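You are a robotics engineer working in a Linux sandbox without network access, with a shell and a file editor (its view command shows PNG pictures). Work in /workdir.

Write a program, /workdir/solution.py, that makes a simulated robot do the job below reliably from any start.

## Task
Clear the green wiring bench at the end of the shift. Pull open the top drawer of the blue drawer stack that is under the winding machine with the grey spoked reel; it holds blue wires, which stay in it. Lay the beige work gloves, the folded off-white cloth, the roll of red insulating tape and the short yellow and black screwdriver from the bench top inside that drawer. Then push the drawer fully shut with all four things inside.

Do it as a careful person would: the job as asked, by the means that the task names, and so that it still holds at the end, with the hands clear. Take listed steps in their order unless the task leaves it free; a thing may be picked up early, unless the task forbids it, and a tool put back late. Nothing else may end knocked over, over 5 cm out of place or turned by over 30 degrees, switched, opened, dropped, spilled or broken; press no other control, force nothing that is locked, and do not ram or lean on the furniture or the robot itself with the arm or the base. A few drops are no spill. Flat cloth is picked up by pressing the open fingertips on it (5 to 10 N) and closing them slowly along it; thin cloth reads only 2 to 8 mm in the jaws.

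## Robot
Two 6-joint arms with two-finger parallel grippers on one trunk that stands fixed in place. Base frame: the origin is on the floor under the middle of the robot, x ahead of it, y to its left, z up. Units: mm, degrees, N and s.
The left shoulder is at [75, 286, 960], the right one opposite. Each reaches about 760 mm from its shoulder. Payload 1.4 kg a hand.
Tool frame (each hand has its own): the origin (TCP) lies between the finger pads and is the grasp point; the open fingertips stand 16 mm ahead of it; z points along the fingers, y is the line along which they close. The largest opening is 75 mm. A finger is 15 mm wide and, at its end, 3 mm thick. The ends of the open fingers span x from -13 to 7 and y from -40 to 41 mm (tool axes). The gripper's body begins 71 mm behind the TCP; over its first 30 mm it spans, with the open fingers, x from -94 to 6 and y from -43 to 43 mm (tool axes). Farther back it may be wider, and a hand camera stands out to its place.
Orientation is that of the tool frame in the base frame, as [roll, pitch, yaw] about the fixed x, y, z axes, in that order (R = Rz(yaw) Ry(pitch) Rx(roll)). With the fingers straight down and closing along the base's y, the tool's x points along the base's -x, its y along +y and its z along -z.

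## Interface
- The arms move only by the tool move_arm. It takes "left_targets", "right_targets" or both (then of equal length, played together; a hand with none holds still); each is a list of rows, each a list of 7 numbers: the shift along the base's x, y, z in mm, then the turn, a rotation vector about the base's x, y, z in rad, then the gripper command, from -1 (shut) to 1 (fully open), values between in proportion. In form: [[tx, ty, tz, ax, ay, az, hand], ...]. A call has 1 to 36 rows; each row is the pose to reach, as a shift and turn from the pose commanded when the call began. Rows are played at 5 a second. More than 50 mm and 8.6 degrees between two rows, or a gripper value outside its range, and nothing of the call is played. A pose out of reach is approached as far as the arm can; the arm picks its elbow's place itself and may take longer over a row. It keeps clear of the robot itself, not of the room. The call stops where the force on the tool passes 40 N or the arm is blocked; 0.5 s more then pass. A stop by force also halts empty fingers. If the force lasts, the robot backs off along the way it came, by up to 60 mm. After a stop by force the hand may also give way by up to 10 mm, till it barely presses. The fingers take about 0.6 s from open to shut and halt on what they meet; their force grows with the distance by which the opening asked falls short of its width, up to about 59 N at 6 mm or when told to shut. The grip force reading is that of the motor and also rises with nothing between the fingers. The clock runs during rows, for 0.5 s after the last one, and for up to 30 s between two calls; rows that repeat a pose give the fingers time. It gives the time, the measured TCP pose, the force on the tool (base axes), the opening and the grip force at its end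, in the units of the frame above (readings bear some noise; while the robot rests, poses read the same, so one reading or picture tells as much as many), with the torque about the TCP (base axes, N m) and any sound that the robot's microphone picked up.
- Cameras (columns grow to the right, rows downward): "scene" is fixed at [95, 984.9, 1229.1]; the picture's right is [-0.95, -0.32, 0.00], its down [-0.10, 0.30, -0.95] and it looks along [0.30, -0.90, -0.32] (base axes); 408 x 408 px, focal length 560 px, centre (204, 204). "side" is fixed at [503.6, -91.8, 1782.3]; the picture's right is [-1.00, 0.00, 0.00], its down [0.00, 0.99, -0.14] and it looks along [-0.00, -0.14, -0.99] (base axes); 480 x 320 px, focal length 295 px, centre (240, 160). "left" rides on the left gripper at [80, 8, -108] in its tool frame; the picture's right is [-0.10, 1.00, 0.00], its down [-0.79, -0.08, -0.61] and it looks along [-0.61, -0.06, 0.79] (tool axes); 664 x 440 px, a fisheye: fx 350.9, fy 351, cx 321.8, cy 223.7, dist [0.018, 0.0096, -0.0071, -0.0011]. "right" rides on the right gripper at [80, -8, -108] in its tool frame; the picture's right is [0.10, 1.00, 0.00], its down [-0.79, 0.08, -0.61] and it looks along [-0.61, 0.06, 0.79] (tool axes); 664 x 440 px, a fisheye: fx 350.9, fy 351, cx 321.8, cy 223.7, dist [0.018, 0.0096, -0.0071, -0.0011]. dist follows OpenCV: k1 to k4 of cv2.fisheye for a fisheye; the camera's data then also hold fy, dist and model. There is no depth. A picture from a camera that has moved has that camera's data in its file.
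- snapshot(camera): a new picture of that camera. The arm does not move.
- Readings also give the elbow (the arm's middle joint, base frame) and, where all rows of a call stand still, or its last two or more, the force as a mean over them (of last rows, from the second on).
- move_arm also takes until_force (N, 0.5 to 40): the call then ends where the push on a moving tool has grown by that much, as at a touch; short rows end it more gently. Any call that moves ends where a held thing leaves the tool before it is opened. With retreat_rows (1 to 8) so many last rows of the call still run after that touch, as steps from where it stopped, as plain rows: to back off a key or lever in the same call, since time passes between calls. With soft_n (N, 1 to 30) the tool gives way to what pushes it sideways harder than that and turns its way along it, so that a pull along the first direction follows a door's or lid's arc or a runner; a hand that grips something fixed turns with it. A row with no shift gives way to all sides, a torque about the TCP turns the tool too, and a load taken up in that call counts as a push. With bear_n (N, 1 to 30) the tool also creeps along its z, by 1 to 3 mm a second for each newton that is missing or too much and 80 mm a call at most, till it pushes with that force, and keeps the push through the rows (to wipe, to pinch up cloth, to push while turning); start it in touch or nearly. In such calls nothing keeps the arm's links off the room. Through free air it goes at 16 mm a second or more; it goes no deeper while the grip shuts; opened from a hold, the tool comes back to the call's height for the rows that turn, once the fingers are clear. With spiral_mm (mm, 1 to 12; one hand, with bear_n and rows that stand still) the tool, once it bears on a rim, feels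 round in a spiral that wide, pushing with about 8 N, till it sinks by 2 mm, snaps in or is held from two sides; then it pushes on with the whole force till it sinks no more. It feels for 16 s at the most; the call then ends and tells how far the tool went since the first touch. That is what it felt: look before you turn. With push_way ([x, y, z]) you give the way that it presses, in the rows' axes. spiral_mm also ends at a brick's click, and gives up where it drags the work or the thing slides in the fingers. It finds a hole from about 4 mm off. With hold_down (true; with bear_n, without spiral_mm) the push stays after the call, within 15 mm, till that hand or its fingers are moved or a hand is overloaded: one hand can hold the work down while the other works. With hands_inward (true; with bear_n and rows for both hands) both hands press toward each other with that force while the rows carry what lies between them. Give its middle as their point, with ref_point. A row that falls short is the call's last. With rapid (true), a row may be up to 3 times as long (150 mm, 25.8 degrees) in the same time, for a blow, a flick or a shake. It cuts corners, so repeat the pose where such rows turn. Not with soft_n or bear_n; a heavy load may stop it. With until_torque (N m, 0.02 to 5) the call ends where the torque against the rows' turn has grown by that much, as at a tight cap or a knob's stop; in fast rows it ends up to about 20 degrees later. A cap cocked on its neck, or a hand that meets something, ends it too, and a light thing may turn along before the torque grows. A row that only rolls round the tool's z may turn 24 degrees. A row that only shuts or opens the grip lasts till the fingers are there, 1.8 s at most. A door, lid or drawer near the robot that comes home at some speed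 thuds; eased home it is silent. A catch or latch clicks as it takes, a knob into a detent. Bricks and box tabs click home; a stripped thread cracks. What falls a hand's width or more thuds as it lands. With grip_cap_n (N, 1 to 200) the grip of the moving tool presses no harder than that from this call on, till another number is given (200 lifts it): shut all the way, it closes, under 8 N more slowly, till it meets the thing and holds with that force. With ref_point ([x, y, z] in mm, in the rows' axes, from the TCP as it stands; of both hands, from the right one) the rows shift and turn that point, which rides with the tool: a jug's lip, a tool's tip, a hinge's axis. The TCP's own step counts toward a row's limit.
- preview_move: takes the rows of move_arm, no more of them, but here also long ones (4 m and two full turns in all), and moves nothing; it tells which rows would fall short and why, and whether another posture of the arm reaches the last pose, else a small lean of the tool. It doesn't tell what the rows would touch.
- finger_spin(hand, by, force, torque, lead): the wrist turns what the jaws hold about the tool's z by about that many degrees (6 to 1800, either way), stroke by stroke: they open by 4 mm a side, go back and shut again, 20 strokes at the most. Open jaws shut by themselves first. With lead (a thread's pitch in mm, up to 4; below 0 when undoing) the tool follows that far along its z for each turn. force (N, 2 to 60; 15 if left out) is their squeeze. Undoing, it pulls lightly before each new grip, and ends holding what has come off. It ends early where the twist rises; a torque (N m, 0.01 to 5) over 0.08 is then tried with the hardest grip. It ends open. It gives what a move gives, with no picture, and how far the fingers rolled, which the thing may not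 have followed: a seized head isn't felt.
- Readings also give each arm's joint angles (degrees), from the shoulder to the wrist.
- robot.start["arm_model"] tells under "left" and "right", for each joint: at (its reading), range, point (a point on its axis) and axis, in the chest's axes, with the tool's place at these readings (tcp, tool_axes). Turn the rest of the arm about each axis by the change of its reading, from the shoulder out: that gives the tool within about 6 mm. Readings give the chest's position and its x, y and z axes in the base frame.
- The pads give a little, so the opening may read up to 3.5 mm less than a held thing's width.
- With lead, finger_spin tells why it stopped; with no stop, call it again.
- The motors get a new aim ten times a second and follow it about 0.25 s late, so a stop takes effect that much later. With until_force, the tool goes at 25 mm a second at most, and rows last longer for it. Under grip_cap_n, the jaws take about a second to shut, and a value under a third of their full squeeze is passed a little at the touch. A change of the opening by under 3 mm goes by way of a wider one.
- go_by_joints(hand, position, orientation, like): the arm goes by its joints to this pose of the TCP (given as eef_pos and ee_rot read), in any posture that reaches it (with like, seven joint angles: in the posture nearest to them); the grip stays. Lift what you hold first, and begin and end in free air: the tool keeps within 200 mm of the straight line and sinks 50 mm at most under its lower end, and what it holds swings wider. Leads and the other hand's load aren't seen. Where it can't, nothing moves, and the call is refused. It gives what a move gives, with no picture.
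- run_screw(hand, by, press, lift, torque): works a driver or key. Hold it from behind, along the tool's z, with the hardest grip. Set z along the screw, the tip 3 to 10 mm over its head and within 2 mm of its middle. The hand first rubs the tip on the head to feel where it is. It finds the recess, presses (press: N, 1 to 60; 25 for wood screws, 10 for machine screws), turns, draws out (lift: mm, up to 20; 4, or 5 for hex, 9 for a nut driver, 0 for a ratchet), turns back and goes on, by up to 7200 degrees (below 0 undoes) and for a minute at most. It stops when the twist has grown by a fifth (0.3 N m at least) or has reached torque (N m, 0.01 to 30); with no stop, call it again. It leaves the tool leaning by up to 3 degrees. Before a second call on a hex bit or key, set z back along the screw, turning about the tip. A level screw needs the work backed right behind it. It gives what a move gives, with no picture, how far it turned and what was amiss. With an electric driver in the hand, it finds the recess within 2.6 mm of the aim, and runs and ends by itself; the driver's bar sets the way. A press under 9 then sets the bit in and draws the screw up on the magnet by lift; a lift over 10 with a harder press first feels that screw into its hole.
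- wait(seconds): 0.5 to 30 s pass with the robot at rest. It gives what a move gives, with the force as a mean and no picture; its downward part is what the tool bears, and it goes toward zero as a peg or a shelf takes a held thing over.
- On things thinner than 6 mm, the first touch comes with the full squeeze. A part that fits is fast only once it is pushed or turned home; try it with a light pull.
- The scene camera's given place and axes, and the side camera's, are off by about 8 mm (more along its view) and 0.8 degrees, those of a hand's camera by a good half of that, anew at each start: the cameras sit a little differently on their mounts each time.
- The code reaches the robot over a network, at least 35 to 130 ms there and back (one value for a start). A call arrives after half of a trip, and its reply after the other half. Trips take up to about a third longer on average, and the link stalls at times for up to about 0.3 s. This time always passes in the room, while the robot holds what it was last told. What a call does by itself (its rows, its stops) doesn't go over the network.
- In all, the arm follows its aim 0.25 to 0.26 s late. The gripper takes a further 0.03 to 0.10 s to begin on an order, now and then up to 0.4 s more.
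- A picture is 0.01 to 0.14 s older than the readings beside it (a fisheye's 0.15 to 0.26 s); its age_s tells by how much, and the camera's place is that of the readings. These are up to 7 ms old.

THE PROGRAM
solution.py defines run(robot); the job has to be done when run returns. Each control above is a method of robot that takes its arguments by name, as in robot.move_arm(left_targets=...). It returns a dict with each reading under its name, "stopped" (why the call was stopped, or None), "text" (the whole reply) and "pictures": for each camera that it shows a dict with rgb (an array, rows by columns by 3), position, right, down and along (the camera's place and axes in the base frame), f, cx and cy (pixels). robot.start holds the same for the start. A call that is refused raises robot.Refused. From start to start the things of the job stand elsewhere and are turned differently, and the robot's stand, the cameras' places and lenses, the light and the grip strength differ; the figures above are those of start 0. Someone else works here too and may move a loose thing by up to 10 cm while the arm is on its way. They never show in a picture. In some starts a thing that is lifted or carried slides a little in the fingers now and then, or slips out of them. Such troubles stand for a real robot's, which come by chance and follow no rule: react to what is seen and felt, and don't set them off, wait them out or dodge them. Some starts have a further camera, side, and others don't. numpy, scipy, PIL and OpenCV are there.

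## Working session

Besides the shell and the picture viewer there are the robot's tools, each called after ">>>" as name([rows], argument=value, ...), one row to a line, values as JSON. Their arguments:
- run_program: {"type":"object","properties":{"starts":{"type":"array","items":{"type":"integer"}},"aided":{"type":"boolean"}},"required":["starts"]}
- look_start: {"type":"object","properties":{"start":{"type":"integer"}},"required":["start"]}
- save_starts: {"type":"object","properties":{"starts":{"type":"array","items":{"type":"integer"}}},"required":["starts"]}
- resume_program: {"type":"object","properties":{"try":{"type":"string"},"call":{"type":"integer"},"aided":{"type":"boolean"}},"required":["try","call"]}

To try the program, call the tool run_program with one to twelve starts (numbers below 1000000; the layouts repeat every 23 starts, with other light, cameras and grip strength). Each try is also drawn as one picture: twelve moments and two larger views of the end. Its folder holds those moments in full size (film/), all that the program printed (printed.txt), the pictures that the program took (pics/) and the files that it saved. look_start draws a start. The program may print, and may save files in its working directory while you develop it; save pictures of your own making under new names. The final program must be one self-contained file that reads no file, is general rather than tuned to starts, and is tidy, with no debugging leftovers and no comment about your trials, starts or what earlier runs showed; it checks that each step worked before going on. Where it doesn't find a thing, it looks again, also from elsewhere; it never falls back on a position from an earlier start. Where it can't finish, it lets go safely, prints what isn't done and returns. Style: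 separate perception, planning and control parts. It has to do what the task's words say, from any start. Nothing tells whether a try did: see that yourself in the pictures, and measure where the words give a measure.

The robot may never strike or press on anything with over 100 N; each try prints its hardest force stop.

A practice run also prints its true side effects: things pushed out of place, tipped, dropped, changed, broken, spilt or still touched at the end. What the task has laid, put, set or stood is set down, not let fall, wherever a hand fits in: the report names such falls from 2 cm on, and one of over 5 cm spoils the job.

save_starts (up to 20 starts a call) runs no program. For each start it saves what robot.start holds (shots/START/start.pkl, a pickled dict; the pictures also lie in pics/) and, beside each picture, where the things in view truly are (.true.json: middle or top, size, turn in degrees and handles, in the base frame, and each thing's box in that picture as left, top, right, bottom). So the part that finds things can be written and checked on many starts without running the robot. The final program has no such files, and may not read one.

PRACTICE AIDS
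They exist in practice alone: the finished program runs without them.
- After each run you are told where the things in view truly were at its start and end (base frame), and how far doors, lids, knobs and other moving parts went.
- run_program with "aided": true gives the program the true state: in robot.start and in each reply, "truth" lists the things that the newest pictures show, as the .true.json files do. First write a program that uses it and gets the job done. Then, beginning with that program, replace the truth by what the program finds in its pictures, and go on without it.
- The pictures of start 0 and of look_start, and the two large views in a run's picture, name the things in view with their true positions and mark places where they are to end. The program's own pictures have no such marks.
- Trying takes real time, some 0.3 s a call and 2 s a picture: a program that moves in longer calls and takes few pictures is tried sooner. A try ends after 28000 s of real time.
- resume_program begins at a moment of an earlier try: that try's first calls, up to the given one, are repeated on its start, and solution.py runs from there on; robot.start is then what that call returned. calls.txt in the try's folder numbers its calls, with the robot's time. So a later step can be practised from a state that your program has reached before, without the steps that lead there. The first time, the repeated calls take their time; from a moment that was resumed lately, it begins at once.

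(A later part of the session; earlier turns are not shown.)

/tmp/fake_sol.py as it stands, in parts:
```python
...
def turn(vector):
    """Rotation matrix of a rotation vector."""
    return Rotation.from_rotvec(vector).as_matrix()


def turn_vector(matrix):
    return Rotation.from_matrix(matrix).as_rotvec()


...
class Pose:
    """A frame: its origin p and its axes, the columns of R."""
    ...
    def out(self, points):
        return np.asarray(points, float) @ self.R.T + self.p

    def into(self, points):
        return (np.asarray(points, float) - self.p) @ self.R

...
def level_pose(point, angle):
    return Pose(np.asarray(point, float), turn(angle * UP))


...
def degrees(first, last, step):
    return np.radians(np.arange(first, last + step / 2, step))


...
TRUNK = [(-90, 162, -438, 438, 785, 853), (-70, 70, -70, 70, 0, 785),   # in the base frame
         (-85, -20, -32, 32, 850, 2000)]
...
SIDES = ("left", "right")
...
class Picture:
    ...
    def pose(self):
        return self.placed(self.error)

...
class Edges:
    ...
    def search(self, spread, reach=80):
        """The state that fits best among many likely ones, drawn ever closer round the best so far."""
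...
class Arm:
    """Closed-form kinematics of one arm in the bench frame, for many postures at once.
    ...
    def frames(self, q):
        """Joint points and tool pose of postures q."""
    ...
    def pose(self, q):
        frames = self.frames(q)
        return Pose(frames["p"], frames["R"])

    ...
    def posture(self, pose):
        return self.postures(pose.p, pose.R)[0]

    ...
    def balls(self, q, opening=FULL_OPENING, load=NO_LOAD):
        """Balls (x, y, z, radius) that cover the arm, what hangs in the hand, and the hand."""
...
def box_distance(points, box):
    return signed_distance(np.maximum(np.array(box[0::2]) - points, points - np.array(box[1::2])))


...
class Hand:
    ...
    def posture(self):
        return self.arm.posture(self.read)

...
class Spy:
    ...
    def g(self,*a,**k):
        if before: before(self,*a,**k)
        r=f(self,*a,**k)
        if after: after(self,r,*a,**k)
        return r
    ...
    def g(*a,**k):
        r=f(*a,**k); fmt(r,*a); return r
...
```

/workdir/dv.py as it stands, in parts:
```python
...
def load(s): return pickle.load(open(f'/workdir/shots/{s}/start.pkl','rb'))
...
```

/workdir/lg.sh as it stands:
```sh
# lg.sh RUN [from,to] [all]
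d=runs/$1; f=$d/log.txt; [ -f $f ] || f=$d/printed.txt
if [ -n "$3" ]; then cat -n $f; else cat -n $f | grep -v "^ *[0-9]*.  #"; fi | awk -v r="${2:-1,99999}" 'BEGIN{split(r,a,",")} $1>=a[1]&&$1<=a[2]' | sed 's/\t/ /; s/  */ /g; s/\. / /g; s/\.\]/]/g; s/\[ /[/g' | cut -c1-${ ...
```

```bash
cd /workdir && n=$(grep -n "grip gloves" runs/015_start55/log.txt | head -1 | cut -d: -f1); sh lg.sh 015_start55 $((n-3)),$((n+22)) all 150; echo; n=$(grep -n "grip gloves" runs/015_start51/log.txt | head -1 | cut -d: -f1); sh lg.sh 015_start51 $((n-18)),$((n+14)) all 150
```

```text
 58 #42 78s l n1 d=[0.3 2.3 1.4] p=[-234.1 -3.6 805.7] F=[-0.3 -1.1 0 ] o=61.6 g=0 
 59 #43 79s l n1 d=[-0.6 -1 6.7] p=[-233.4 -1.8 803.6] F=[-0.9 -3.7 -5.1] o=61.6 g=0 
 60 #44 81s l n5 d=[0 0 0] p=[-233.9 -3.8 815.3] F=[-0 -1.2 -0.3] o=26.7 g=54 
 61 grip gloves 26.7
 62 #45 85s l n17 d=[-0 -9 162] p=[-232.7 -6.3 937.7] F=[-0.6 -3.5 -5.3] o=26.6 g=54 
 63 #46 93s l n36 d=[296.5 86.8 -175.9] p=[66.1 45.1 888.7] F=[-4.3 9.4 11 ] o=26.1 g=55 
 64 ! #47 94s l n2 d=[0 -1.8 -29.1] p=[71.2 28.9 899.2] F=[0.6 -0.4 0.6] o=25.9 g=55 stopped in row 2 (left hand): the arm was blocked; the commanded 
 65 the left arm was stopped: stopped in row 2 (left hand): the arm was blocked; the commanded pose is now the measured one
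 66 #48 96s l n7 d=[0 114.6 0 ] p=[70.6 150.2 868 ] F=[4.2 -5.2 -4.3] o=25.9 g=55 
 67 #49 97s l n1 d=[0 0 -7] p=[70.9 149.9 868.9] F=[0.7 -0.6 -0.3] o=25.9 g=55 
 68 #50 98s l n1 d=[0 0 -7] p=[71.2 148.2 870.3] F=[0.4 -0.3 1.9] o=25.9 g=55 
 69 press 8.4 [63.8 151.8 870.9] aim [63.8 147.1 885.8]
 70 #51 99s l n1 d=[0 0 8.4] p=[71.2 149.3 868.8] F=[2.4 -4.1 -3.6] o=25.9 g=55 
 71 #52 100s l n3 d=[0 0 0] p=[71.4 148.8 869.8] F=[0.9 -2.2 -2.4] o=40.0 g=0 
 72 == gloves #52 100.2
 73 -- search_drawer gloves #52
 74 #53 104s l n12 d=[20.1 135 54.6] p=[91.6 279.8 935.7] F=[-0.2 -0.4 -0.9] o=40.0 g=0 
 75 #54 105s l n2 d=[0 0 0] p=[91.6 279.9 935.8] F=[1.2 -1.1 -0.5] o=75.0 g=0 
 76 look 8 #55 l at [85 279 935] fits [169 74] d [0.2 -1.8 -1 ] [-6.7 -1 -1.3] sum [0.2 -1.8 -1 ] [-6.7 -1 -1.3] drawn 372.7 374.3
 77 in drawer gloves 20624 [0 176 116 252]
 78 laid gloves [0 176 116 252] true [63.6 182.4 623 ] tilt 0 [603.0, 643.0]
 79 == cloth #55 105.0
 80 plan_pinch 2.6 s40 [-415 -242 820] [-24 40 55 61 18 -64]
 81 #56 109s l n17 d=[-83.4 482.8 57.7] p=[12.2 762.8 999.1] F=[2.8 2.2 1.5] o=75.0 g=0 
 82 #57 118s r n27 d=[283.6 -266.4 -75 ] p=[-437.9 -232.7 922.4] F=[-2.5 9.1 -3 ] o=75.0 g=0 
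 83 look 9 #58 r at [-441 -234 923] fits [182 52] d [1 -0.9 2 ] [-2.8 -1.3 1 ] sum [1 -0.9 2 ] [-2.8 -1.3 1 ] drawn 370.6 374.3

 49 look 9 #33 l at [-247 31 803] fits [238 0] d [5.3 -0.9 -0.6] [0.3 -4.7 -24.3] sum [5.3 -0.9 -0.6] [0.3 -4.7 -24.3] drawn 376.0 373.4
 50 still True
 51 #34 83s l n2 d=[-1.9 9.4 18.4] p=[-249.1 45 840.2] F=[0.5 -2.3 1.2] o=61.7 g=0 
 52 #35 84s l n1 d=[0.1 -0.2 5.7] p=[-249.9 45.7 840.6] F=[0.5 -2.5 -3.5] o=61.7 g=0 
 53 #36 85s l n4 d=[-0 -27.5 -5.3] p=[-251.8 19.6 847.5] F=[0.6 3.2 3.1] o=61.7 g=0 
 54 #37 86s l n2 d=[1.4 -2.8 -3.8] p=[-250.9 16.2 844.4] F=[0.4 2.5 3.4] o=61.7 g=0 
 55 #38 87s l n2 d=[0.9 -3.1 -2.6] p=[-250.5 12.5 842 ] F=[0.4 5.2 4.5] o=61.7 g=0 
 56 #39 88s l n2 d=[0.7 -3.2 -1.8] p=[-248.8 9.7 839.5] F=[-0.1 3.5 3.6] o=61.7 g=0 
 57 #40 89s l n2 d=[-0.1 -3.4 -0.9] p=[-248.7 5.8 838.8] F=[0.9 4.5 2.7] o=61.7 g=0 
 58 #41 90s l n2 d=[-0.1 -3.4 -0.9] p=[-249.4 2.3 838.3] F=[0.5 3.9 3.1] o=61.7 g=0 
 59 #42 91s l n2 d=[0.2 -3.4 -1 ] p=[-249.2 1.5 837.9] F=[1.1 6.2 4.3] o=61.6 g=0 
 60 #43 92s l n2 d=[0.1 -3.4 -0.9] p=[-248.9 1.2 837.6] F=[2.4 14.4 7.4] o=61.4 g=0 
 61 press 5.8 [-248.6 -3.5 813.3] aim [-248.7 -11.4 811.6]
 62 #44 92s l n1 d=[0 5.8 0 ] p=[-249.6 1.5 838.3] F=[-0.2 0.8 0.6] o=61.6 g=0 
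 63 #45 93s l n1 d=[0.6 4.7 -1 ] p=[-248.9 5.7 829.3] F=[-0.7 -1.1 -1.2] o=61.7 g=0 
 64 #46 94s l n1 d=[-0.2 0.5 8 ] p=[-248 7.9 829 ] F=[-0.9 -4 -5.3] o=61.7 g=0 
 65 #47 95s l n1 d=[-1 -1.8 8.3] p=[-248.6 7.2 832.1] F=[-1.2 -1.3 -3.7] o=61.7 g=0 
 66 #48 97s l n5 d=[0 0 0] p=[-249 5.2 843.9] F=[0.1 -0.1 -0.4] o=26.6 g=59 
 67 grip gloves 26.6
 68 #49 101s l n17 d=[-0 -11.5 162 ] p=[-248.9 -3.3 973.3] F=[-0.4 0.4 -5.6] o=26.5 g=60 
 69 #50 108s l n36 d=[307.5 88.6 -146.8] p=[57.6 85.7 857.4] F=[-1.8 3.5 0.4] o=26.5 g=59 
 70 #51 110s l n4 d=[-0 -3.6 -58.2] p=[58.8 83.1 798.2] F=[-0.5 -0.4 2 ] o=26.5 g=59 
 71 #52 112s l n8 d=[0 -25 -25] p=[59 60.9 770.8] F=[-0.6 2.4 0.1] o=26.3 g=59 
 72 #53 115s l n14 d=[-0 30 -92] p=[57.5 83.8 687.5] F=[-0 1 1.8] o=66.1 g=0 
 73 #54 117s l n6 d=[0.4 26.4 7.7] p=[57.1 111.8 683.6] F=[1.8 -4.5 -4.5] o=66.1 g=0 
 74 #55 120s l n8 d=[1.8 32.1 148.3] p=[62.6 140.3 838.4] F=[-0.4 -1.5 -0.9] o=66.1 g=0 
 75 -- search_drawer gloves #55
 76 #56 123s l n11 d=[28.9 145.8 86 ] p=[88.3 289.8 920.2] F=[-3.9 1.6 -0.9] o=66.1 g=0 
 77 #57 124s l n2 d=[0 0 0] p=[88.3 289.5 921.1] F=[-0.3 -0.2 -1.9] o=75.1 g=0 
 78 look 10 #58 l at [79 283 925] fits [148 66] d [0 3.8 0.8] [-9.6 -6.5 3.5] sum [0 3.8 0.8] [-9.6 -6.5 3.5] drawn 372.9 373.4
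 79 in drawer gloves 19776 [-16 156 8 148]
 80 laid gloves [-92 173 -30 120] true [44.5 88.4 618 ] tilt 0 [605.0, 631.0]
 81 == cloth #58 124.2
```

```bash
cd /workdir && ls runs/015_start55/film runs/015_start51/film; sh lg.sh 015_start55 40,58 all 150; grep -n "" runs/015_start55/calls.txt | sed -n 46,49p | cut -c1-200; n=$(grep -n "== gloves" runs/015_start56/log.txt | head -1 | cut -d: -f1); sh lg.sh 015_start56 $n,$((n+125)) "" 140 | grep -v "^ *[0-9]* --" | head -90
```

```text
runs/015_start51/film:
00_0s.png
01_20s.png
02_49s.png
03_69s.png
04_86s.png
05_115s.png
06_144s.png
07_187s.png
08_221s.png
09_263s.png
10_326s.png
11_364s.png

runs/015_start55/film:
00_0s.png
01_26s.png
02_49s.png
03_76s.png
04_98s.png
05_125s.png
06_158s.png
07_203s.png
08_238s.png
09_296s.png
10_350s.png
11_425s.png
 40 plan_gloves 1.0 s55 [42 144 802] [-13 44 88 -2 -12 -69]
 41 #27 64s l n15 d=[-7.1 -141.3 -228.6] p=[-250.8 34.6 824.8] F=[0.2 -0.6 2.1] o=74.7 g=0 
 42 #28 66s l n2 d=[0 0 0] p=[-251.3 34.9 824.3] F=[0.5 -1.1 2 ] o=61.6 g=0 
 43 look 7 #29 l at [-259 38 825] fits [233 0] d [0.3 -1.6 1.5] [-7.4 3.6 0.6] sum [0.3 -1.6 1.5] [-7.4 3.6 0.6] drawn 371.2 374.3
 44 still True
 45 #30 67s l n1 d=[8.8 1.4 -5.8] p=[-245.3 36.4 818.7] F=[-1.1 -0.9 0.5] o=61.6 g=0 
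 46 #31 67s l n1 d=[2.7 -0.1 -0.2] p=[-242.4 36.8 817.7] F=[0.1 -0.6 1.1] o=61.6 g=0 
 47 #32 69s l n4 d=[4.9 -27.3 -3.8] p=[-236.5 11.8 815 ] F=[-0.7 7.7 5.9] o=61.6 g=0 
 48 #33 70s l n2 d=[-0.2 -3.6 -0.5] p=[-236.8 7.9 815.1] F=[0.1 4.5 2.7] o=61.6 g=0 
 49 #34 71s l n2 d=[0.3 -3.4 -0.8] p=[-236.3 4.5 814 ] F=[-0 4.1 4.1] o=61.6 g=0 
 50 #35 72s l n2 d=[0.3 -3.5 -0.5] p=[-236.3 1.1 813.5] F=[-0 4.5 2.2] o=61.6 g=0 
 51 #36 73s l n2 d=[0.6 -3.4 -0.4] p=[-235.7 -2.9 812.7] F=[-1.1 7.6 5.5] o=61.6 g=0 
 52 #37 74s l n2 d=[0.7 -3.4 -0.3] p=[-235.2 -6.1 813.4] F=[-0.5 4.6 2.7] o=61.6 g=0 
 53 #38 75s l n2 d=[0.7 -3.3 -0.9] p=[-234.3 -8.2 812 ] F=[-0.6 12 5.8] o=61.6 g=0 
 54 #39 76s l n2 d=[0.5 -3.5 -0.4] p=[-234.3 -8.6 811.9] F=[0.2 19.4 8.4] o=61.3 g=0 
 55 press 4.6 [-241.8 -5 812.5] aim [-240.8 -11.3 812 ]
 56 #40 77s l n1 d=[-0 4.6 0 ] p=[-234.5 -8.2 812.4] F=[-0.5 5 4.2] o=61.6 g=0 
 57 #41 77s l n1 d=[-0.2 3.5 -0 ] p=[-235.1 -6.9 811 ] F=[0.4 -5.4 -2 ] o=61.6 g=0 
 58 #42 78s l n1 d=[0.3 2.3 1.4] p=[-234.1 -3.6 805.7] F=[-0.3 -1.1 0 ] o=61.6 g=0 
46:46 92.9 s move_arm
47:47 94.4 s move_arm
48:48 96.4 s move_arm
49:49 97.2 s move_arm
 34 == gloves #24 53.3
 35 plan_gloves 1.0 s87 [54 139 809] [-13 51 94 12 -19 -65]
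 38 look 6 #27 l at [-136 112 1057] fits [240 30] d [7.4 0.8 1.3] [4.2 -2.7 -12.5] sum [7.4 0.8 1.3] [4.2 -2.7 -12.5] drawn 376.8 375.1
 39 sight gloves (-264 -71 3) e(-6 2 3) 
 40 plan_gloves 1.0 s77 [61 139 809] [-11 49 90 16 -23 -63]
 43 look 7 #30 l at [-241 11 838] fits [73 0] d [11.3 -2.3 4.5] [6.5 -19.7 -1.1] sum [11.3 -2.3 4.5] [6.5 -19.7 -1.1] drawn 376.8 375.1
 44 still False
 45 the gloves have moved
 48 == gloves #32 73.3
 49 plan_gloves 1.0 s77 [61 139 809] [-11 49 90 16 -23 -63]
 51 look 8 #34 l at [-124 112 1055] fits [189 31] d [7.4 1 1.2] [4.2 -2.9 -12.5] sum [7.4 1 1.2] [4.2 -2.9 -12.5] drawn 377.7 375.1
 52 sight gloves (-269 -57 4) e(-6 2 2) 
 53 plan_gloves 1.0 s72 [65 138 809] [-10 48 87 18 -25 -62]
 56 look 9 #37 l at [-245 20 835] fits [68 0] d [11.2 -2.3 4.1] [5.7 -19.1 -2.8] sum [11.2 -2.3 4.1] [5.7 -19.1 -2.8] drawn 377.7 375.1
 57 still True
 58 ! #38 86s l n3 d=[-7.3 20.7 -13 ] p=[-258.1 54.6 828.6] F=[-0.1 1.1 5.5] o=62.0 g=1 left hand out of reach, approached as far as the arm
 59 ! #39 87s l n1 d=[-0.3 4.7 -4.2] p=[-257.3 54.5 828.6] F=[-0.1 0.9 2.6] o=62.0 g=0 left hand out of reach, approached as far as the arm 
 66 press 7.1 [-254.1 -0.7 829.4] aim [-252.7 -4.5 812.9]
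 71 ! #50 101s l n5 d=[0 0 0] p=[-261.1 17.8 857.5] F=[-0.6 1.7 9.2] o=25.7 g=56 stopped in row 5 (left hand): the arm was blocked (hand on 
 72 the left arm was stopped: stopped in row 5 (left hand): the arm was blocked (hand on something outside); the commanded pose is now the m
 74 ! #52 103s l n5 d=[-0 49.4 0.6] p=[-261.8 16.7 849.3] F=[0.6 -1 -1.2] o=39.8 g=0 left hand out of reach, approached as far as the arm ca
 75 == gloves #52 102.9
 76 plan_gloves 1.0 s72 [65 138 809] [-10 48 87 18 -25 -62]
 77 ! #53 106s l n18 d=[129.1 112.7 219.2] p=[-269.5 14.7 848.7] F=[0.8 0.8 0 ] o=39.8 g=0 stopped in row 3 (left hand): the force on the to
 78 the left arm was stopped: stopped in row 3 (left hand): the force on the tool passed its limit at 40 N (the readings are from after the 
 80 ! #55 109s l n5 d=[5.8 49.4 -4 ] p=[-268.6 25.9 842.2] F=[-0.3 -3.5 -3.7] o=53.8 g=0 left hand out of reach, approached as far as the ar
 81 == gloves #55 108.8
 82 plan_gloves 1.0 s72 [65 138 809] [-10 48 87 18 -25 -62]
 83 ! #56 112s l n16 d=[135.9 103.5 226.3] p=[-268.2 13.1 853.1] F=[-0.3 1 1.2] o=53.8 g=0 stopped in row 3 (left hand): the force on the to
 84 the left arm was stopped: stopped in row 3 (left hand): the force on the tool passed its limit at 40 N (the readings are from after the 
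 86 ! #58 115s l n5 d=[6.3 49.2 -3.1] p=[-265.3 34.7 843.3] F=[-1 -3.8 -4.6] o=67.9 g=0 left hand out of reach, approached as far as the arm
 87 == gloves #58 114.7
 88 plan_gloves 1.0 s72 [65 138 809] [-10 48 87 18 -25 -62]
 91 look 10 #61 l at [-133 126 1062] fits [228 26] d [7.5 0.7 1.3] [1.7 -2.5 -11.7] sum [7.5 0.7 1.3] [1.7 -2.5 -11.7] drawn 378.7 375.1
 92 sight gloves (-275 -72 1) e(-6 3 3) 
 93 plan_gloves 1.0 s83 [57 139 809] [-12 50 92 13 -20 -64]
 96 look 11 #64 l at [-249 18 839] fits [88 0] d [11.6 -2 3.9] [7.1 -18.6 -0.8] sum [11.6 -2 3.9] [7.1 -18.6 -0.8] drawn 378.7 375.1
 97 still False
 98 the gloves have moved
 101 == gloves #66 134.0
 102 plan_gloves 1.0 s83 [57 139 809] [-12 50 92 13 -20 -64]
 104 look 12 #68 l at [-137 112 1055] fits [224 30] d [7.8 0.1 1.4] [2.9 -3.8 -13.2] sum [7.8 0.1 1.4] [2.9 -3.8 -13.2] drawn 379.1 375.1
 105 sight gloves (-277 -68 2) e(-6 3 3) 
 106 plan_gloves 1.0 s80 [60 139 809] [-11 50 90 15 -22 -64]
 109 look 13 #71 l at [-252 32 831] fits [66 0] d [8.6 -2.3 3 ] [7.7 -5.8 -9.4] sum [8.6 -2.3 3 ] [7.7 -5.8 -9.4] drawn 379.1 375.1
 110 still False
 111 the gloves have moved
 114 == gloves #73 149.0
 115 plan_gloves 1.0 s80 [60 139 809] [-11 50 90 15 -22 -64]
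 117 look 14 #75 l at [-139 114 1055] fits [219 29] d [7.8 0.6 1.1] [3.2 -3.9 -12.7] sum [7.8 0.6 1.1] [3.2 -3.9 -12.7] drawn 379.3 375.1
 118 sight gloves (-279 -72 -1) e(-9 -2 -0) 
 119 plan_gloves 1.0 s87 [54 139 809] [-13 51 94 12 -18 -65]
 122 look 15 #78 l at [-252 43 839] fits [44 0] d [2.7 -3.8 2.5] [10 5.2 -1 ] sum [2.7 -3.8 2.5] [10 5.2 -1 ] drawn 379.3 375.1
 123 still True
 128 press 4.6 [-267.6 12.2 836.1] aim [-263.4 9.3 815.6]
 133 ! #87 170s l n5 d=[0 0 0] p=[-278.2 7.8 843.9] F=[7.8 29.9 20.2] o=68.6 g=0 stopped in row 1 (left hand): the force on the tool passed 
 134 the left arm was stopped: stopped in row 1 (left hand): the force on the tool passed its limit at 41 N (the readings are from after the
 137 == gloves #89 173.2
 138 plan_gloves 1.0 s87 [54 139 809] [-13 51 94 12 -18 -65]
 140 look 16 #91 l at [-142 113 1059] fits [264 31] d [7.8 0.5 1.1] [3.2 -3.5 -12.4] sum [7.8 0.5 1.1] [3.2 -3.5 -12.4] drawn 379.5 375.1
 141 sight gloves (-283 -96 -6) e(-6 -0 -1) 
 143 plan_drag 3.8 s32 [-275 -54 893] [-60 36 56 16 -6 94]
 144 plan_drag 0.7 s137 [-287 -62 900] [13 77 97 57 -8 -72]
 148 look 17 #95 r at [-313 -74 978] fits [201 30] d [-0.2 -2.1 -0.5] [-12 -4.9 6.2] sum [-0.2 -2.1 -0.5] [-12 -4.9 6.2] drawn 377.0 375.1
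 149 sight gloves (-282 -102 -5) e(-5 -6 0) 
 152 look 18 #98 r at [-283 -97 875] fits [137 29] d [-0.4 -0.1 0.2] [2.3 3.1 -0.3] sum [-0.6 -2.2 -0.3] [-9.8 -1.8 5.9] drawn 374.1 375.1
 153 sight gloves (-284 -101 -5) e(-7 -5 -0) 
```

```bash
cd /workdir && cat > t26.py <<'EOF'
import pickle,re,glob,sys
exec(open('/tmp/fake_sol.py').read())
def jac(arm,q):
    P=arm.pose(q); J=[]
    for i in range(6):
        d=np.zeros(6); d[i]=1e-4; Q=arm.pose(q+d); J.append(np.r_[turn_vector(Q.R@P.R.T),Q.p-P.p]/1e-4)
    return np.array(J).T
def data(run):
    rec=pickle.load(open(f'runs/{run}/rec.pkl','rb')); st=pickle.load(open(f'runs/{run}/start.pkl','rb'))
    L=open(f'runs/{run}/log.txt').read(); m=re.search(r'base \[(.*?)\] (\S+)',L)
    base=level_pose(np.array(m[1].split(),float),np.radians(float(m[2])))
    arms={s:Arm(st,s,base) for s in SIDES}; out=[]
    for m in re.finditer(r'look (\d+) #\d+ (.) at \[.*?\] fits \[(.*?)\] d \[(.*?)\] \[(.*?)\] sum \[(.*?)\] \[(.*?)\]',L):
        r=rec[int(m[1])]; f=np.array(m[3].split(),int); d=np.r_[np.radians(np.array(m[4].split(),float)),np.array(m[5].split(),float)]
        e=np.r_[np.radians(np.array(m[6].split(),float)),np.array(m[7].split(),float)]
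        pre=e-d; P=Pose(r['tool'][0]-pre[3:],turn(-pre[:3])@r['tool'][1]); arm=arms[r['cam']]; q=arm.posture(P)
        out.append(dict(i=int(m[1]),side=r['cam'],q=q,e=e,fits=f.sum(),J=jac(arm,q),arm=arm,P=P,fresh=r['doubt']==1,held=r['held']))
    return out
if __name__=='__main__':
  for run in sys.argv[1:]:
    for side in SIDES:
        print(run,side)
        for d in data(run):
            if d['side']==side and d['fresh'] and d['fits']>60:
                print('%2d f%3d'%(d['i'],d['fits']),np.degrees(d['q']).round().astype(int),'tool e',np.degrees(d['e'][:3]@d['P'].R),d['e'][3:]@d['P'].R,'dq',np.degrees(np.linalg.solve(d['J'],d['e'])))
EOF
python t26.py 015_start56 015_start51 | sed 's/  */ /g; s/\[ /[/g' | awk '!/^ ?(8|9|1[0-6]) f/ || seen++>8'
```

```text
015_start56 left
 0 f581 [-13 18 65 -7 -40 -69] tool e [-5. 0. -4.9] [-4.1 16.3 6.8] dq [0. -2. -4.1 8.2 1.7 -1. ]
 2 f431 [28 56 124 30 -47 -6] tool e [-0. 3.5 -5.3] [9.9 -8.7 4.6] dq [-2. -1. -1.1 3.2 -0.6 -4.4]
 3 f202 [12 64 87 69 -39 -78] tool e [-3.7 0.8 -5. ] [5.7 4.3 4.9] dq [-1. -1.6 -1.9 4.4 0. -3.2]
 4 f465 [-29 66 51 71 -5 27] tool e [2. 6.9 -1.6] [17.1 -4.8 7.9] dq [-0.1 -4.6 -5.8 8.3 1.4 -1.1]
 6 f270 [-29 67 66 60 -43 -99] tool e [-4.7 -2.4 -5.4] [-11.4 1.5 6.9] dq [0.1 -4.2 -6.3 9. 1.6 -0.6]
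 7 f 73 [-56 33 100 -58 12 -93] tool e [-11.2 -5. 1.6] [-6.4 -1.9 19.7] dq [-0.4 7.6 -3.2 22.5 4.9 -0.8]
35 f279 [-29 67 65 61 -43 -97] tool e [-4.7 -2.7 -5.3] [-13.4 1.9 6.1] dq [0.3 -4.1 -6.2 9.1 1.9 -0.4]
37 f253 [-31 66 65 59 -42 -100] tool e [-4.9 -2.8 -5.3] [-12. 2.5 8.4] dq [-0. -4.3 -6.4 9.3 1.9 -0.5]
38 f 80 [-59 34 101 -57 14 -93] tool e [-11.7 -4. 1.2] [-7.8 -2.2 18.5] dq [0.2 8. -3.1 23.3 3.3 -1.7]
39 f256 [-30 70 70 58 -42 -100] tool e [-5.1 -2.5 -5.4] [-11.8 0.8 8.4] dq [0. -4.7 -6.9 9.5 1.5 -0.4]
41 f239 [-30 71 71 57 -42 -101] tool e [-5. -2.8 -5.2] [-12.5 1.2 9.5] dq [-0.1 -4.6 -6.5 9.1 1.9 -0.4]
43 f189 [12 64 86 71 -38 -77] tool e [-3.9 0.9 -4.6] [6.7 4.9 5.2] dq [-1.1 -1.6 -1.9 4.4 -0.1 -2.9]
44 f273 [16 79 135 16 -28 -35] tool e [-3.2 4.1 -4.1] [6. -0.4 6.5] dq [-1.6 -3.5 -3.7 5.2 0.7 -3. ]
46 f488 [-19 25 75 -12 -17 -71] tool e [-6.5 0.6 -2.5] [0.1 21.8 11.7] dq [-0.1 -2.5 -4.8 8.9 1.6 -0.6]
015_start56 right
 5 f376 [-26 110 104 78 -5 16] tool e [-1. -2.2 1.2] [-8.4 -8.4 1.1] dq [-3.5 1.2 0.7 -2.3 1.5 -2.3]
17 f231 [11 81 86 73 -8 -74] tool e [1.4 -1.3 1. ] [12.8 2.1 -6.1] dq [-2.4 3.2 2.3 -1.2 1.4 -1.6]
19 f251 [-1 95 92 75 5 -16] tool e [0.3 -2.2 0.4] [3.7 -7.8 -4. ] dq [-2.2 2.4 1.8 -1.4 1. -1.5]
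20 f175 [-31 61 65 76 13 -72] tool e [1.2 -0.8 0.3] [6.3 -7.4 -4. ] dq [-1.5 0.1 -0.3 -0.6 0.7 -0.9]
22 f215 [33 50 67 32 3 75] tool e [-1.3 -0.7 1.1] [1.3 3.5 -3.7] dq [0.3 1.3 2. -2.1 -0.5 1.4]
23 f331 [9 43 50 82 38 99] tool e [-1.1 -1.1 -0.2] [-3.7 -1.6 -0.9] dq [-0.1 1.7 2.7 -2. -1.3 0.3]
24 f199 [16 53 58 51 -3 -70] tool e [1.3 -1.4 1. ] [6.9 3.4 -8.7] dq [-0.9 4. 6.1 -3.8 1.4 0.2]
26 f203 [4 69 56 77 6 -81] tool e [0.7 -1.1 0.7] [9.1 -1. -6.7] dq [-1.9 1.2 0.7 -0.2 1.9 -1. ]
27 f299 [20 44 33 79 -28 49] tool e [-1.4 -0.8 1.6] [-2.3 -1.7 -4.4] dq [-0.2 3.5 5.5 -3.8 0.5 0.5]
29 f458 [40 45 52 78 -36 82] tool e [-1.7 -0.8 1.9] [2.7 -2.3 -5. ] dq [0.8 3.2 5.4 -3.8 -0.6 1.5]
30 f330 [10 44 53 80 39 101] tool e [-0.5 -0.3 -0.2] [-5.1 -4.9 -6.3] dq [-0.8 1.9 2.7 -0.6 -0.4 -0.9]
31 f352 [-18 96 98 82 -19 73] tool e [-2.2 -1.2 1.4] [-7.4 4.5 2.7] dq [-1.2 1.2 1.3 -3.1 -0.3 -0.6]
33 f284 [41 51 61 67 -17 54] tool e [-1.5 -1.6 1.7] [4.3 -1.4 -5. ] dq [0.6 3.6 5.5 -4. -0.6 1.7]
34 f331 [10 45 52 81 38 101] tool e [-0.7 -0.6 -0.2] [-4.1 -4. -5. ] dq [-0.5 1.9 2.6 -0.9 -0.7 -0.4]
015_start51 left
 0 f608 [-13 14 66 -20 -43 -73] tool e [-2.4 1.8 -2.9] [0.6 9.5 4.8] dq [0. -1.7 -3.6 5.8 -1. -0.2]
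 2 f453 [30 51 123 24 -50 -6] tool e [1.6 3. -2.5] [7.9 -4.7 -3.4] dq [0.5 -0.9 -1.8 5.9 -1.8 1.7]
 3 f203 [11 63 85 70 -39 -77] tool e [-1.4 2.5 -2.8] [9. 1.7 -1.8] dq [-0.2 -0.5 -1. 2.8 -2.2 -1.6]
 4 f480 [-29 65 49 72 -5 27] tool e [3. 3.6 -0.9] [6.9 -8. 6.7] dq [-0.2 -3.6 -4.7 5.7 -0.9 -0.6]
 9 f238 [-56 33 100 -56 10 -92] tool e [-5.3 0.4 0.9] [-0.6 23. 9. ] dq [0.4 -1.1 -2.6 6.9 -1. 0.1]
10 f214 [10 63 86 70 -39 -78] tool e [-1.5 2.6 -2.5] [11.2 2. 4.2] dq [-1. -0.6 -0.2 1.4 -2.3 -2.2]
26 f318 [15 75 138 6 -33 -36] tool e [-0.4 3.6 -2.1] [0.2 -6.8 7.4] dq [-1.2 -3.4 -4.1 3.8 -1.3 -1.4]
28 f524 [-20 23 80 -23 -18 -74] tool e [-3.7 2.3 -1.4] [4.2 12.6 8.3] dq [-0. -1.8 -3.9 6.5 -1.3 -0.1]
015_start51 right
 5 f471 [-28 111 105 78 -5 16] tool e [-2.6 1.1 2.1] [-6.3 -7.9 -1.3] dq [-5.4 -0.8 -1.3 0.3 4.4 -3. ]
 6 f485 [11 78 73 83 -15 55] tool e [-0.9 2.4 1.9] [-7.2 -9. -2. ] dq [-3.1 0.8 -0.1 0.6 3.1 -1.1]
 7 f214 [-7 78 73 79 -30 -84] tool e [-0.8 -1.8 1.1] [5.2 -0.1 8. ] dq [-2.1 -0.4 -0.5 -0.3 2.4 -0.8]
11 f229 [-32 61 65 76 14 -76] tool e [-0.8 -2.9 1.7] [12.1 -6.2 -4.8] dq [-3.2 -1.3 -2.4 2.1 3.5 -1.7]
13 f228 [32 51 70 31 4 75] tool e [1.2 1. 2.4] [-8. -1.8 -4.2] dq [-1.3 -0. -1.2 2.7 1.5 1.3]
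14 f271 [9 45 52 81 38 100] tool e [-0.2 -0.1 1.8] [-5.2 2.4 -8.3] dq [-1.1 0.1 -0.6 1.3 -0.1 0.6]
15 f229 [11 53 67 38 -5 98] tool e [0.6 0.2 1.3] [-9.6 -2.6 -0.4] dq [-1.2 0.6 1.2 -0.1 1. 0.4]
17 f193 [-28 76 80 70 53 99] tool e [0.1 1.4 1.5] [-6.2 7. -12. ] dq [-2.5 -1.8 -2.3 3.4 2. -2.3]
18 f177 [12 60 61 55 2 -2] tool e [-2. 0.4 2.2] [8.4 -13.2 -6.9] dq [-2.7 2. 2.7 -0.2 3.5 -0.1]
20 f339 [45 51 63 68 -34 72] tool e [0.4 2. 1.9] [2.4 -4.5 0.4] dq [-0.6 0.6 0.9 0.6 1.9 1.8]
21 f273 [49 73 86 59 -7 47] tool e [0.1 1.5 2.8] [2.7 -7.8 -4.8] dq [-1.2 1.4 1.1 1.2 1.4 1.8]
22 f185 [-45 93 94 89 14 -88] tool e [0.3 -2.7 1.7] [7.4 -5.3 -1.9] dq [-3.5 -1.2 -1.2 0.4 2.7 -1.9]
24 f220 [39 42 46 88 1 54] tool e [-1. 1. 2.2] [-0.8 -12. -1.5] dq [-1.6 3.5 6. -2.7 1.3 0.6]
25 f233 [9 43 51 82 38 100] tool e [-0. 0.4 1.8] [-6.2 1.4 -9.4] dq [-1.4 0.2 -0.3 1.5 0.4 0.1]
```

```bash
cd /workdir && cat > t27.py <<'EOF'
exec(open('t26.py').read().split("if __name__")[0])
import os
D=[]
for run in sorted(os.listdir('runs')):
    if run[:3] in ('013','014','015') and os.path.exists(f'runs/{run}/rec.pkl'):
        dd=data(run)
        for side in SIDES:
            s=[d for d in dd if d['side']==side and d['fresh'] and d['fits']>130 and not d['held']]
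            for d in s: d['run']=run; f=d['arm'].frames(d['q']); d['f']=f; del d['arm']
            if len(s)>3: D.append(s)
pickle.dump([[{**d,'P':(d['P'].p,d['P'].R)} for d in s] for s in D],open('/tmp/errs.pkl','wb')); print(len(D),sum(map(len,D)))
EOF
python t27.py; cat > t28.py <<'EOF'
import pickle,numpy as np
from scipy import optimize
np.set_printoptions(precision=2,suppress=True,linewidth=200)
D=pickle.load(open('/tmp/errs.pkl','rb'))
A=np.array([np.linalg.solve(d['J'],d['e']) for s in D for d in s]); print('mean dq',np.degrees(A.mean(0)),'sd',np.degrees(A.std(0))); print(np.corrcoef(A.T))
E=np.array([d['e'] for s in D for d in s]); print('rms e',np.degrees(np.sqrt((E[:,:3]**2).mean(0))),np.sqrt((E[:,3:]**2).mean(0)))
def kern(s,p):
    sj,sv,ell,n=np.exp(p[:6]),np.exp(p[6:12]),np.exp(p[12]),np.exp(p[13:15]); c=p[15:17]
    Q=np.array([d['q'] for d in s]); J=np.array([d['J'] for d in s])
    L=np.diag(sj); L[1:3,3]=c*sj[3]
    d2=(Q[:,None]-Q[None])**2
    S=(L@L.T)[None,None]+np.exp(-d2.sum(-1)/2/ell**2)[...,None,None]*np.diag(sv**2)
    K=np.einsum('iab,ijbc,jdc->iajd',J,S,J).reshape(6*len(s),-1)
    return K+np.diag(np.tile(np.repeat(n**2,3),len(s)))
def nll(p):
    t=0
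    for s in D:
        K=kern(s,p); e=np.concatenate([d['e'] for d in s]); t+=.5*e@np.linalg.solve(K,e)+.5*np.linalg.slogdet(K)[1]
    return t
p0=np.r_[np.log([.02]*6),np.log([.01]*6),0,np.log([.01,2]),0,0]
r=optimize.minimize(nll,p0,method='L-BFGS-B',options=dict(maxiter=60)); p=r.x
print(r.fun,'const',np.degrees(np.exp(p[:6])),'vary',np.degrees(np.exp(p[6:12])),'ell',np.exp(p[12]),'noise',np.degrees(np.exp(p[13])),np.exp(p[14]),'c',p[15:17])
res=[];lev=[]
for s in D:
    K=kern(s,p); e=np.concatenate([d['e'] for d in s])
    for i in range(1,len(s)):
        a=slice(0,6*i); b=slice(6*i,6*i+6); r_=e[b]-K[b,a]@np.linalg.solve(K[a,a],e[a]); res.append(r_)
        if abs(s[i]['P'][1][2,2])<.3: lev.append(np.r_[e[b],r_])
res=np.array(res); print('pred rms',np.degrees(np.sqrt((res[:,:3]**2).mean(0))),np.sqrt((res[:,3:]**2).mean(0)),'max',np.abs(res[:,3:]).max(0))
lev=np.array(lev); print('level: raw',np.degrees(lev[:,:3].std(0)),lev[:,3:6].std(0),'pred',np.degrees(lev[:,6:9].std(0)),lev[:,9:].std(0),len(lev))
EOF
time python t28.py
```

```text
47 481
mean dq [-0.32  0.43  0.56  0.15  0.47 -0.56] sd [1.31 2.24 3.75 3.67 1.78 2.36]
[[ 1.   -0.16 -0.09  0.11 -0.71  0.27]
 [-0.16  1.    0.94 -0.86  0.14  0.04]
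 [-0.09  0.94  1.   -0.92  0.09  0.07]
 [ 0.11 -0.86 -0.92  1.   -0.06 -0.09]
 [-0.71  0.14  0.09 -0.06  1.   -0.01]
 [ 0.27  0.04  0.07 -0.09 -0.01  1.  ]]
rms e [2.43 2.36 1.71] [5.25 5.64 6.42]
-2758.25089903121 const [0.69 0.02 0.01 2.7  1.47 2.16] vary [0.23 0.14 0.42 0.58 0.71 0.04] ell 2.3756654760154823 noise 0.48586239389584923 4.025136242435246 c [-0.54 -0.76]
pred rms [0.8  0.58 0.41] [4.59 4.67 4.07] max [16.27 31.4  30.74]
level: raw [1.97 1.66 1.51] [ 3.76  5.22 10.93] pred [0.63 0.52 0.42] [3.69 2.72 2.31] 26
real	0m40.506s
user	1m19.272s
sys	0m0.699s
```

```bash
cd /workdir && for s in 51 56 59 65; do n=$(grep -n "press" runs/015_start$s/log.txt | tail -1 | cut -d: -f1); [ $s = 65 ] && n=$(grep -n "#207" runs/015_start$s/log.txt | head -1 | cut -d: -f1) && n=$((n-2)); echo == $s; sh lg.sh 015_start$s $((n-4)),$((n+4)) all 125; done; cat > t29.py <<'EOF'
exec(open('t26.py').read().split("if __name__")[0])
for run,i in (('015_start77',2),('015_start77',3),('014_start54',2),('014_start49',2),('015_start72',2),('014_start48',2)):
    d=[d for d in data(run) if d['i']==i][0]; L=open(f'runs/{run}/log.txt').read(); m=re.search(r'base \[(.*?)\] (\S+)',L)
    base=level_pose(np.array(m[1].split(),float),np.radians(float(m[2])))
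    b=d['arm'].balls(d['q'],36); g=np.array([box_distance(base.into(b[:,:3]),box)-b[:,3] for box in TRUNK]); k=np.argsort(g.min(0))[:3]
    print(run,np.degrees(d['q']).round(),[(int(j),int(g[:,j].argmin()),round(g[:,j].min()),base.into(b[j,:3]).round().tolist()) for j in k])
EOF
python t29.py
```

```text
== 51
 266 #201 350s l n2 d=[0 -3 0] p=[31.4 -2.2 711.4] F=[-3.5 10.6 6.9] o=11.3 g=29 
 267 #202 351s l n2 d=[0 -3 0] p=[31 -3 710.9] F=[-4 14.3 11.6] o=11.3 g=29 
 268 #203 352s l n2 d=[0 -3 0] p=[30.9 -3.4 710.7] F=[-4.2 16.1 11 ] o=11.3 g=29 
 269 #204 353s l n2 d=[0 -3 0] p=[30.8 -3.6 710.4] F=[-4 17.4 10.4] o=11.3 g=28 
 270 press 7.6 [24.6 -13.4 710.1] aim [35 -19 699]
 271 #205 354s l n1 d=[-0 3.8 0 ] p=[31 -3.9 710.6] F=[-0.4 6.2 7.7] o=11.3 g=29 
 272 #206 355s l n3 d=[0 0 0] p=[41 -5.1 702.4] F=[-0.3 3.1 3.7] o=55.8 g=0 
 273 #207 357s l n4 d=[0 49.7 29.9] p=[38.3 47.1 717.3] F=[0 -1.4 -0.8] o=55.8 g=0 
 274 look 28 #208 l at [35 47 702] fits [345 179] d [3.5 -1.5 -0.6] [2.8 9.4 -15 ] sum [3.7 2.6 -1 ] [-3.4 -0.4 -15.3] drawn 
== 56
 443 #313 536s l n2 d=[-0 -3 0] p=[32.5 -7.5 717.4] F=[-4.7 13.1 9 ] o=10.9 g=27 
 444 #314 537s l n2 d=[-0 -3 0] p=[31.9 -8.3 716.8] F=[-4.5 12.5 8.7] o=10.9 g=27 
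 445 #315 538s l n2 d=[-0 -3 0] p=[30.9 -9.1 716 ] F=[-4.4 14.9 12 ] o=10.9 g=27 
 446 #316 538s l n2 d=[-0 -3 0] p=[30.1 -9.8 715.4] F=[-4.6 16.1 13.5] o=10.9 g=26 
 447 press 6.8 [17.1 -17.3 710.9] aim [35 -25 699]
 448 #317 539s l n1 d=[0 3.4 0 ] p=[30.6 -10 715.6] F=[-0.7 6.7 10.5] o=10.9 g=26 
 449 #318 541s l n3 d=[0 0 0] p=[44.4 -8.7 705.5] F=[-0.3 5.2 5.5] o=55.4 g=0 
 450 #319 542s l n4 d=[-0 45.7 35.7] p=[46.1 33.6 727.5] F=[2.7 -6.1 -5.2] o=55.8 g=0 
 451 look 46 #320 l at [48 37 703] fits [312 176] d [3.3 -2.9 -0.1] [14.8 11 -20 ] sum [6.4 2.4 1.5] [1.8 3.5 -24.4] drawn 0.
== 59
 238 ! #182 314s l n2 d=[-0 -3 0] p=[42.5 -0.3 708.9] F=[-4.2 14.4 9.3] o=10.6 g=29 heard:thud
 239 #183 315s l n2 d=[-0 -3 0] p=[42.2 -0.6 708.8] F=[-5.1 16.9 9.9] o=10.6 g=28 
 240 #184 316s l n2 d=[-0 -3 0] p=[42.1 -1.3 708.6] F=[-4.3 20.1 12.2] o=10.6 g=28 
 241 #185 317s l n2 d=[-0 -3 0] p=[41.8 -1.6 708.1] F=[-4.4 22.6 13.1] o=10.6 g=28 
 242 press 7.7 [26.7 -14.9 709.3] aim [35 -25 699]
 243 #186 318s l n1 d=[0 3.9 0 ] p=[42 -1.7 708.5] F=[1.3 8.1 6.5] o=10.6 g=30 
 244 #187 319s l n3 d=[0 0 0] p=[48.2 -1.6 697.2] F=[-0.2 7.5 5.1] o=55.9 g=0 
 245 #188 321s l n4 d=[0 53 23.6] p=[48.6 46.5 709.8] F=[1.4 -4.9 -4.4] o=55.9 g=0 
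 246 look 23 #189 l at [41 41 696] fits [378 184] d [1.9 -1.5 0.5] [7.4 8.1 -15.2] sum [3 -0.7 -0.9] [-7.7 -5.2 -14 ] drawn 0
== 65
 264 ! #202 344s l n2 d=[-0 -3 0] p=[-1.3 -8.4 698.8] F=[-2.1 9.1 4.6] o=11.5 g=28 heard:thud
 265 #203 345s l n2 d=[-0 -3 0] p=[-1.2 -8.9 698 ] F=[-6.6 19.3 10.2] o=11.5 g=28 
 266 #204 346s l n2 d=[-0 -3 0] p=[-1.4 -9.4 698 ] F=[-4.5 18.6 9 ] o=11.5 g=28 
 267 #205 347s l n2 d=[-0 -3 0] p=[-1.3 -9.6 697.9] F=[-3.4 20.5 10.7] o=11.5 g=27 
 268 press 7.9 [2.2 -20.5 699.7] aim [0 -34 699]
 269 #206 348s l n1 d=[-0 3.9 0 ] p=[-1.3 -9.6 698.4] F=[3.4 4 3.4] o=11.5 g=27 
 270 ! #207 349s l n3 d=[0 0 0] p=[-1.1 -11.8 696.7] F=[2.3 4.7 3.4] o=46.8 g=0 stopped in row 1 (left hand): the force on th
 271 the left arm was stopped: stopped in row 1 (left hand): the force on the tool passed its limit at 40 N (the readings are
 272 #208 350s l n3 d=[0 0 0] p=[-1.1 -10.1 694.4] F=[0.2 0.2 0.4] o=60.8 g=0 
015_start77 [-43.  61. 136.   0. -15.  94.] [(10, 0, 1, [177.0, 113.0, 798.0]), (23, 0, 15, [187.0, 114.0, 780.0]), (11, 0, 22, [198.0, 91.0, 806.0])]
015_start77 [-43.  61. 136.   2. -15.  94.] [(10, 0, -1, [175.0, 115.0, 798.0]), (23, 0, 12, [185.0, 116.0, 780.0]), (11, 0, 20, [196.0, 93.0, 805.0])]
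014_start54 [-21.  53. 131.   1. -21. -63.] [(20, 0, 4, [188.0, 113.0, 834.0]), (21, 0, 44, [218.0, 136.0, 827.0]), (18, 0, 67, [242.0, 178.0, 773.0])]
014_start49 [  0.  54. 134.   6. -26. -43.] [(20, 0, 4, [188.0, 197.0, 840.0]), (21, 0, 43, [217.0, 221.0, 832.0]), (18, 0, 65, [240.0, 261.0, 776.0])]
015_start72 [ -0.  54. 134.   6. -26. -43.] [(20, 0, 5, [189.0, 196.0, 840.0]), (21, 0, 43, [217.0, 221.0, 832.0]), (18, 0, 65, [240.0, 261.0, 776.0])]
014_start48 [-49.  68. 140.  13.   8.  42.] [(10, 0, 1, [177.0, 111.0, 805.0]), (13, 0, 1, [177.0, 149.0, 806.0]), (16, 0, 2, [178.0, 187.0, 807.0])]
```

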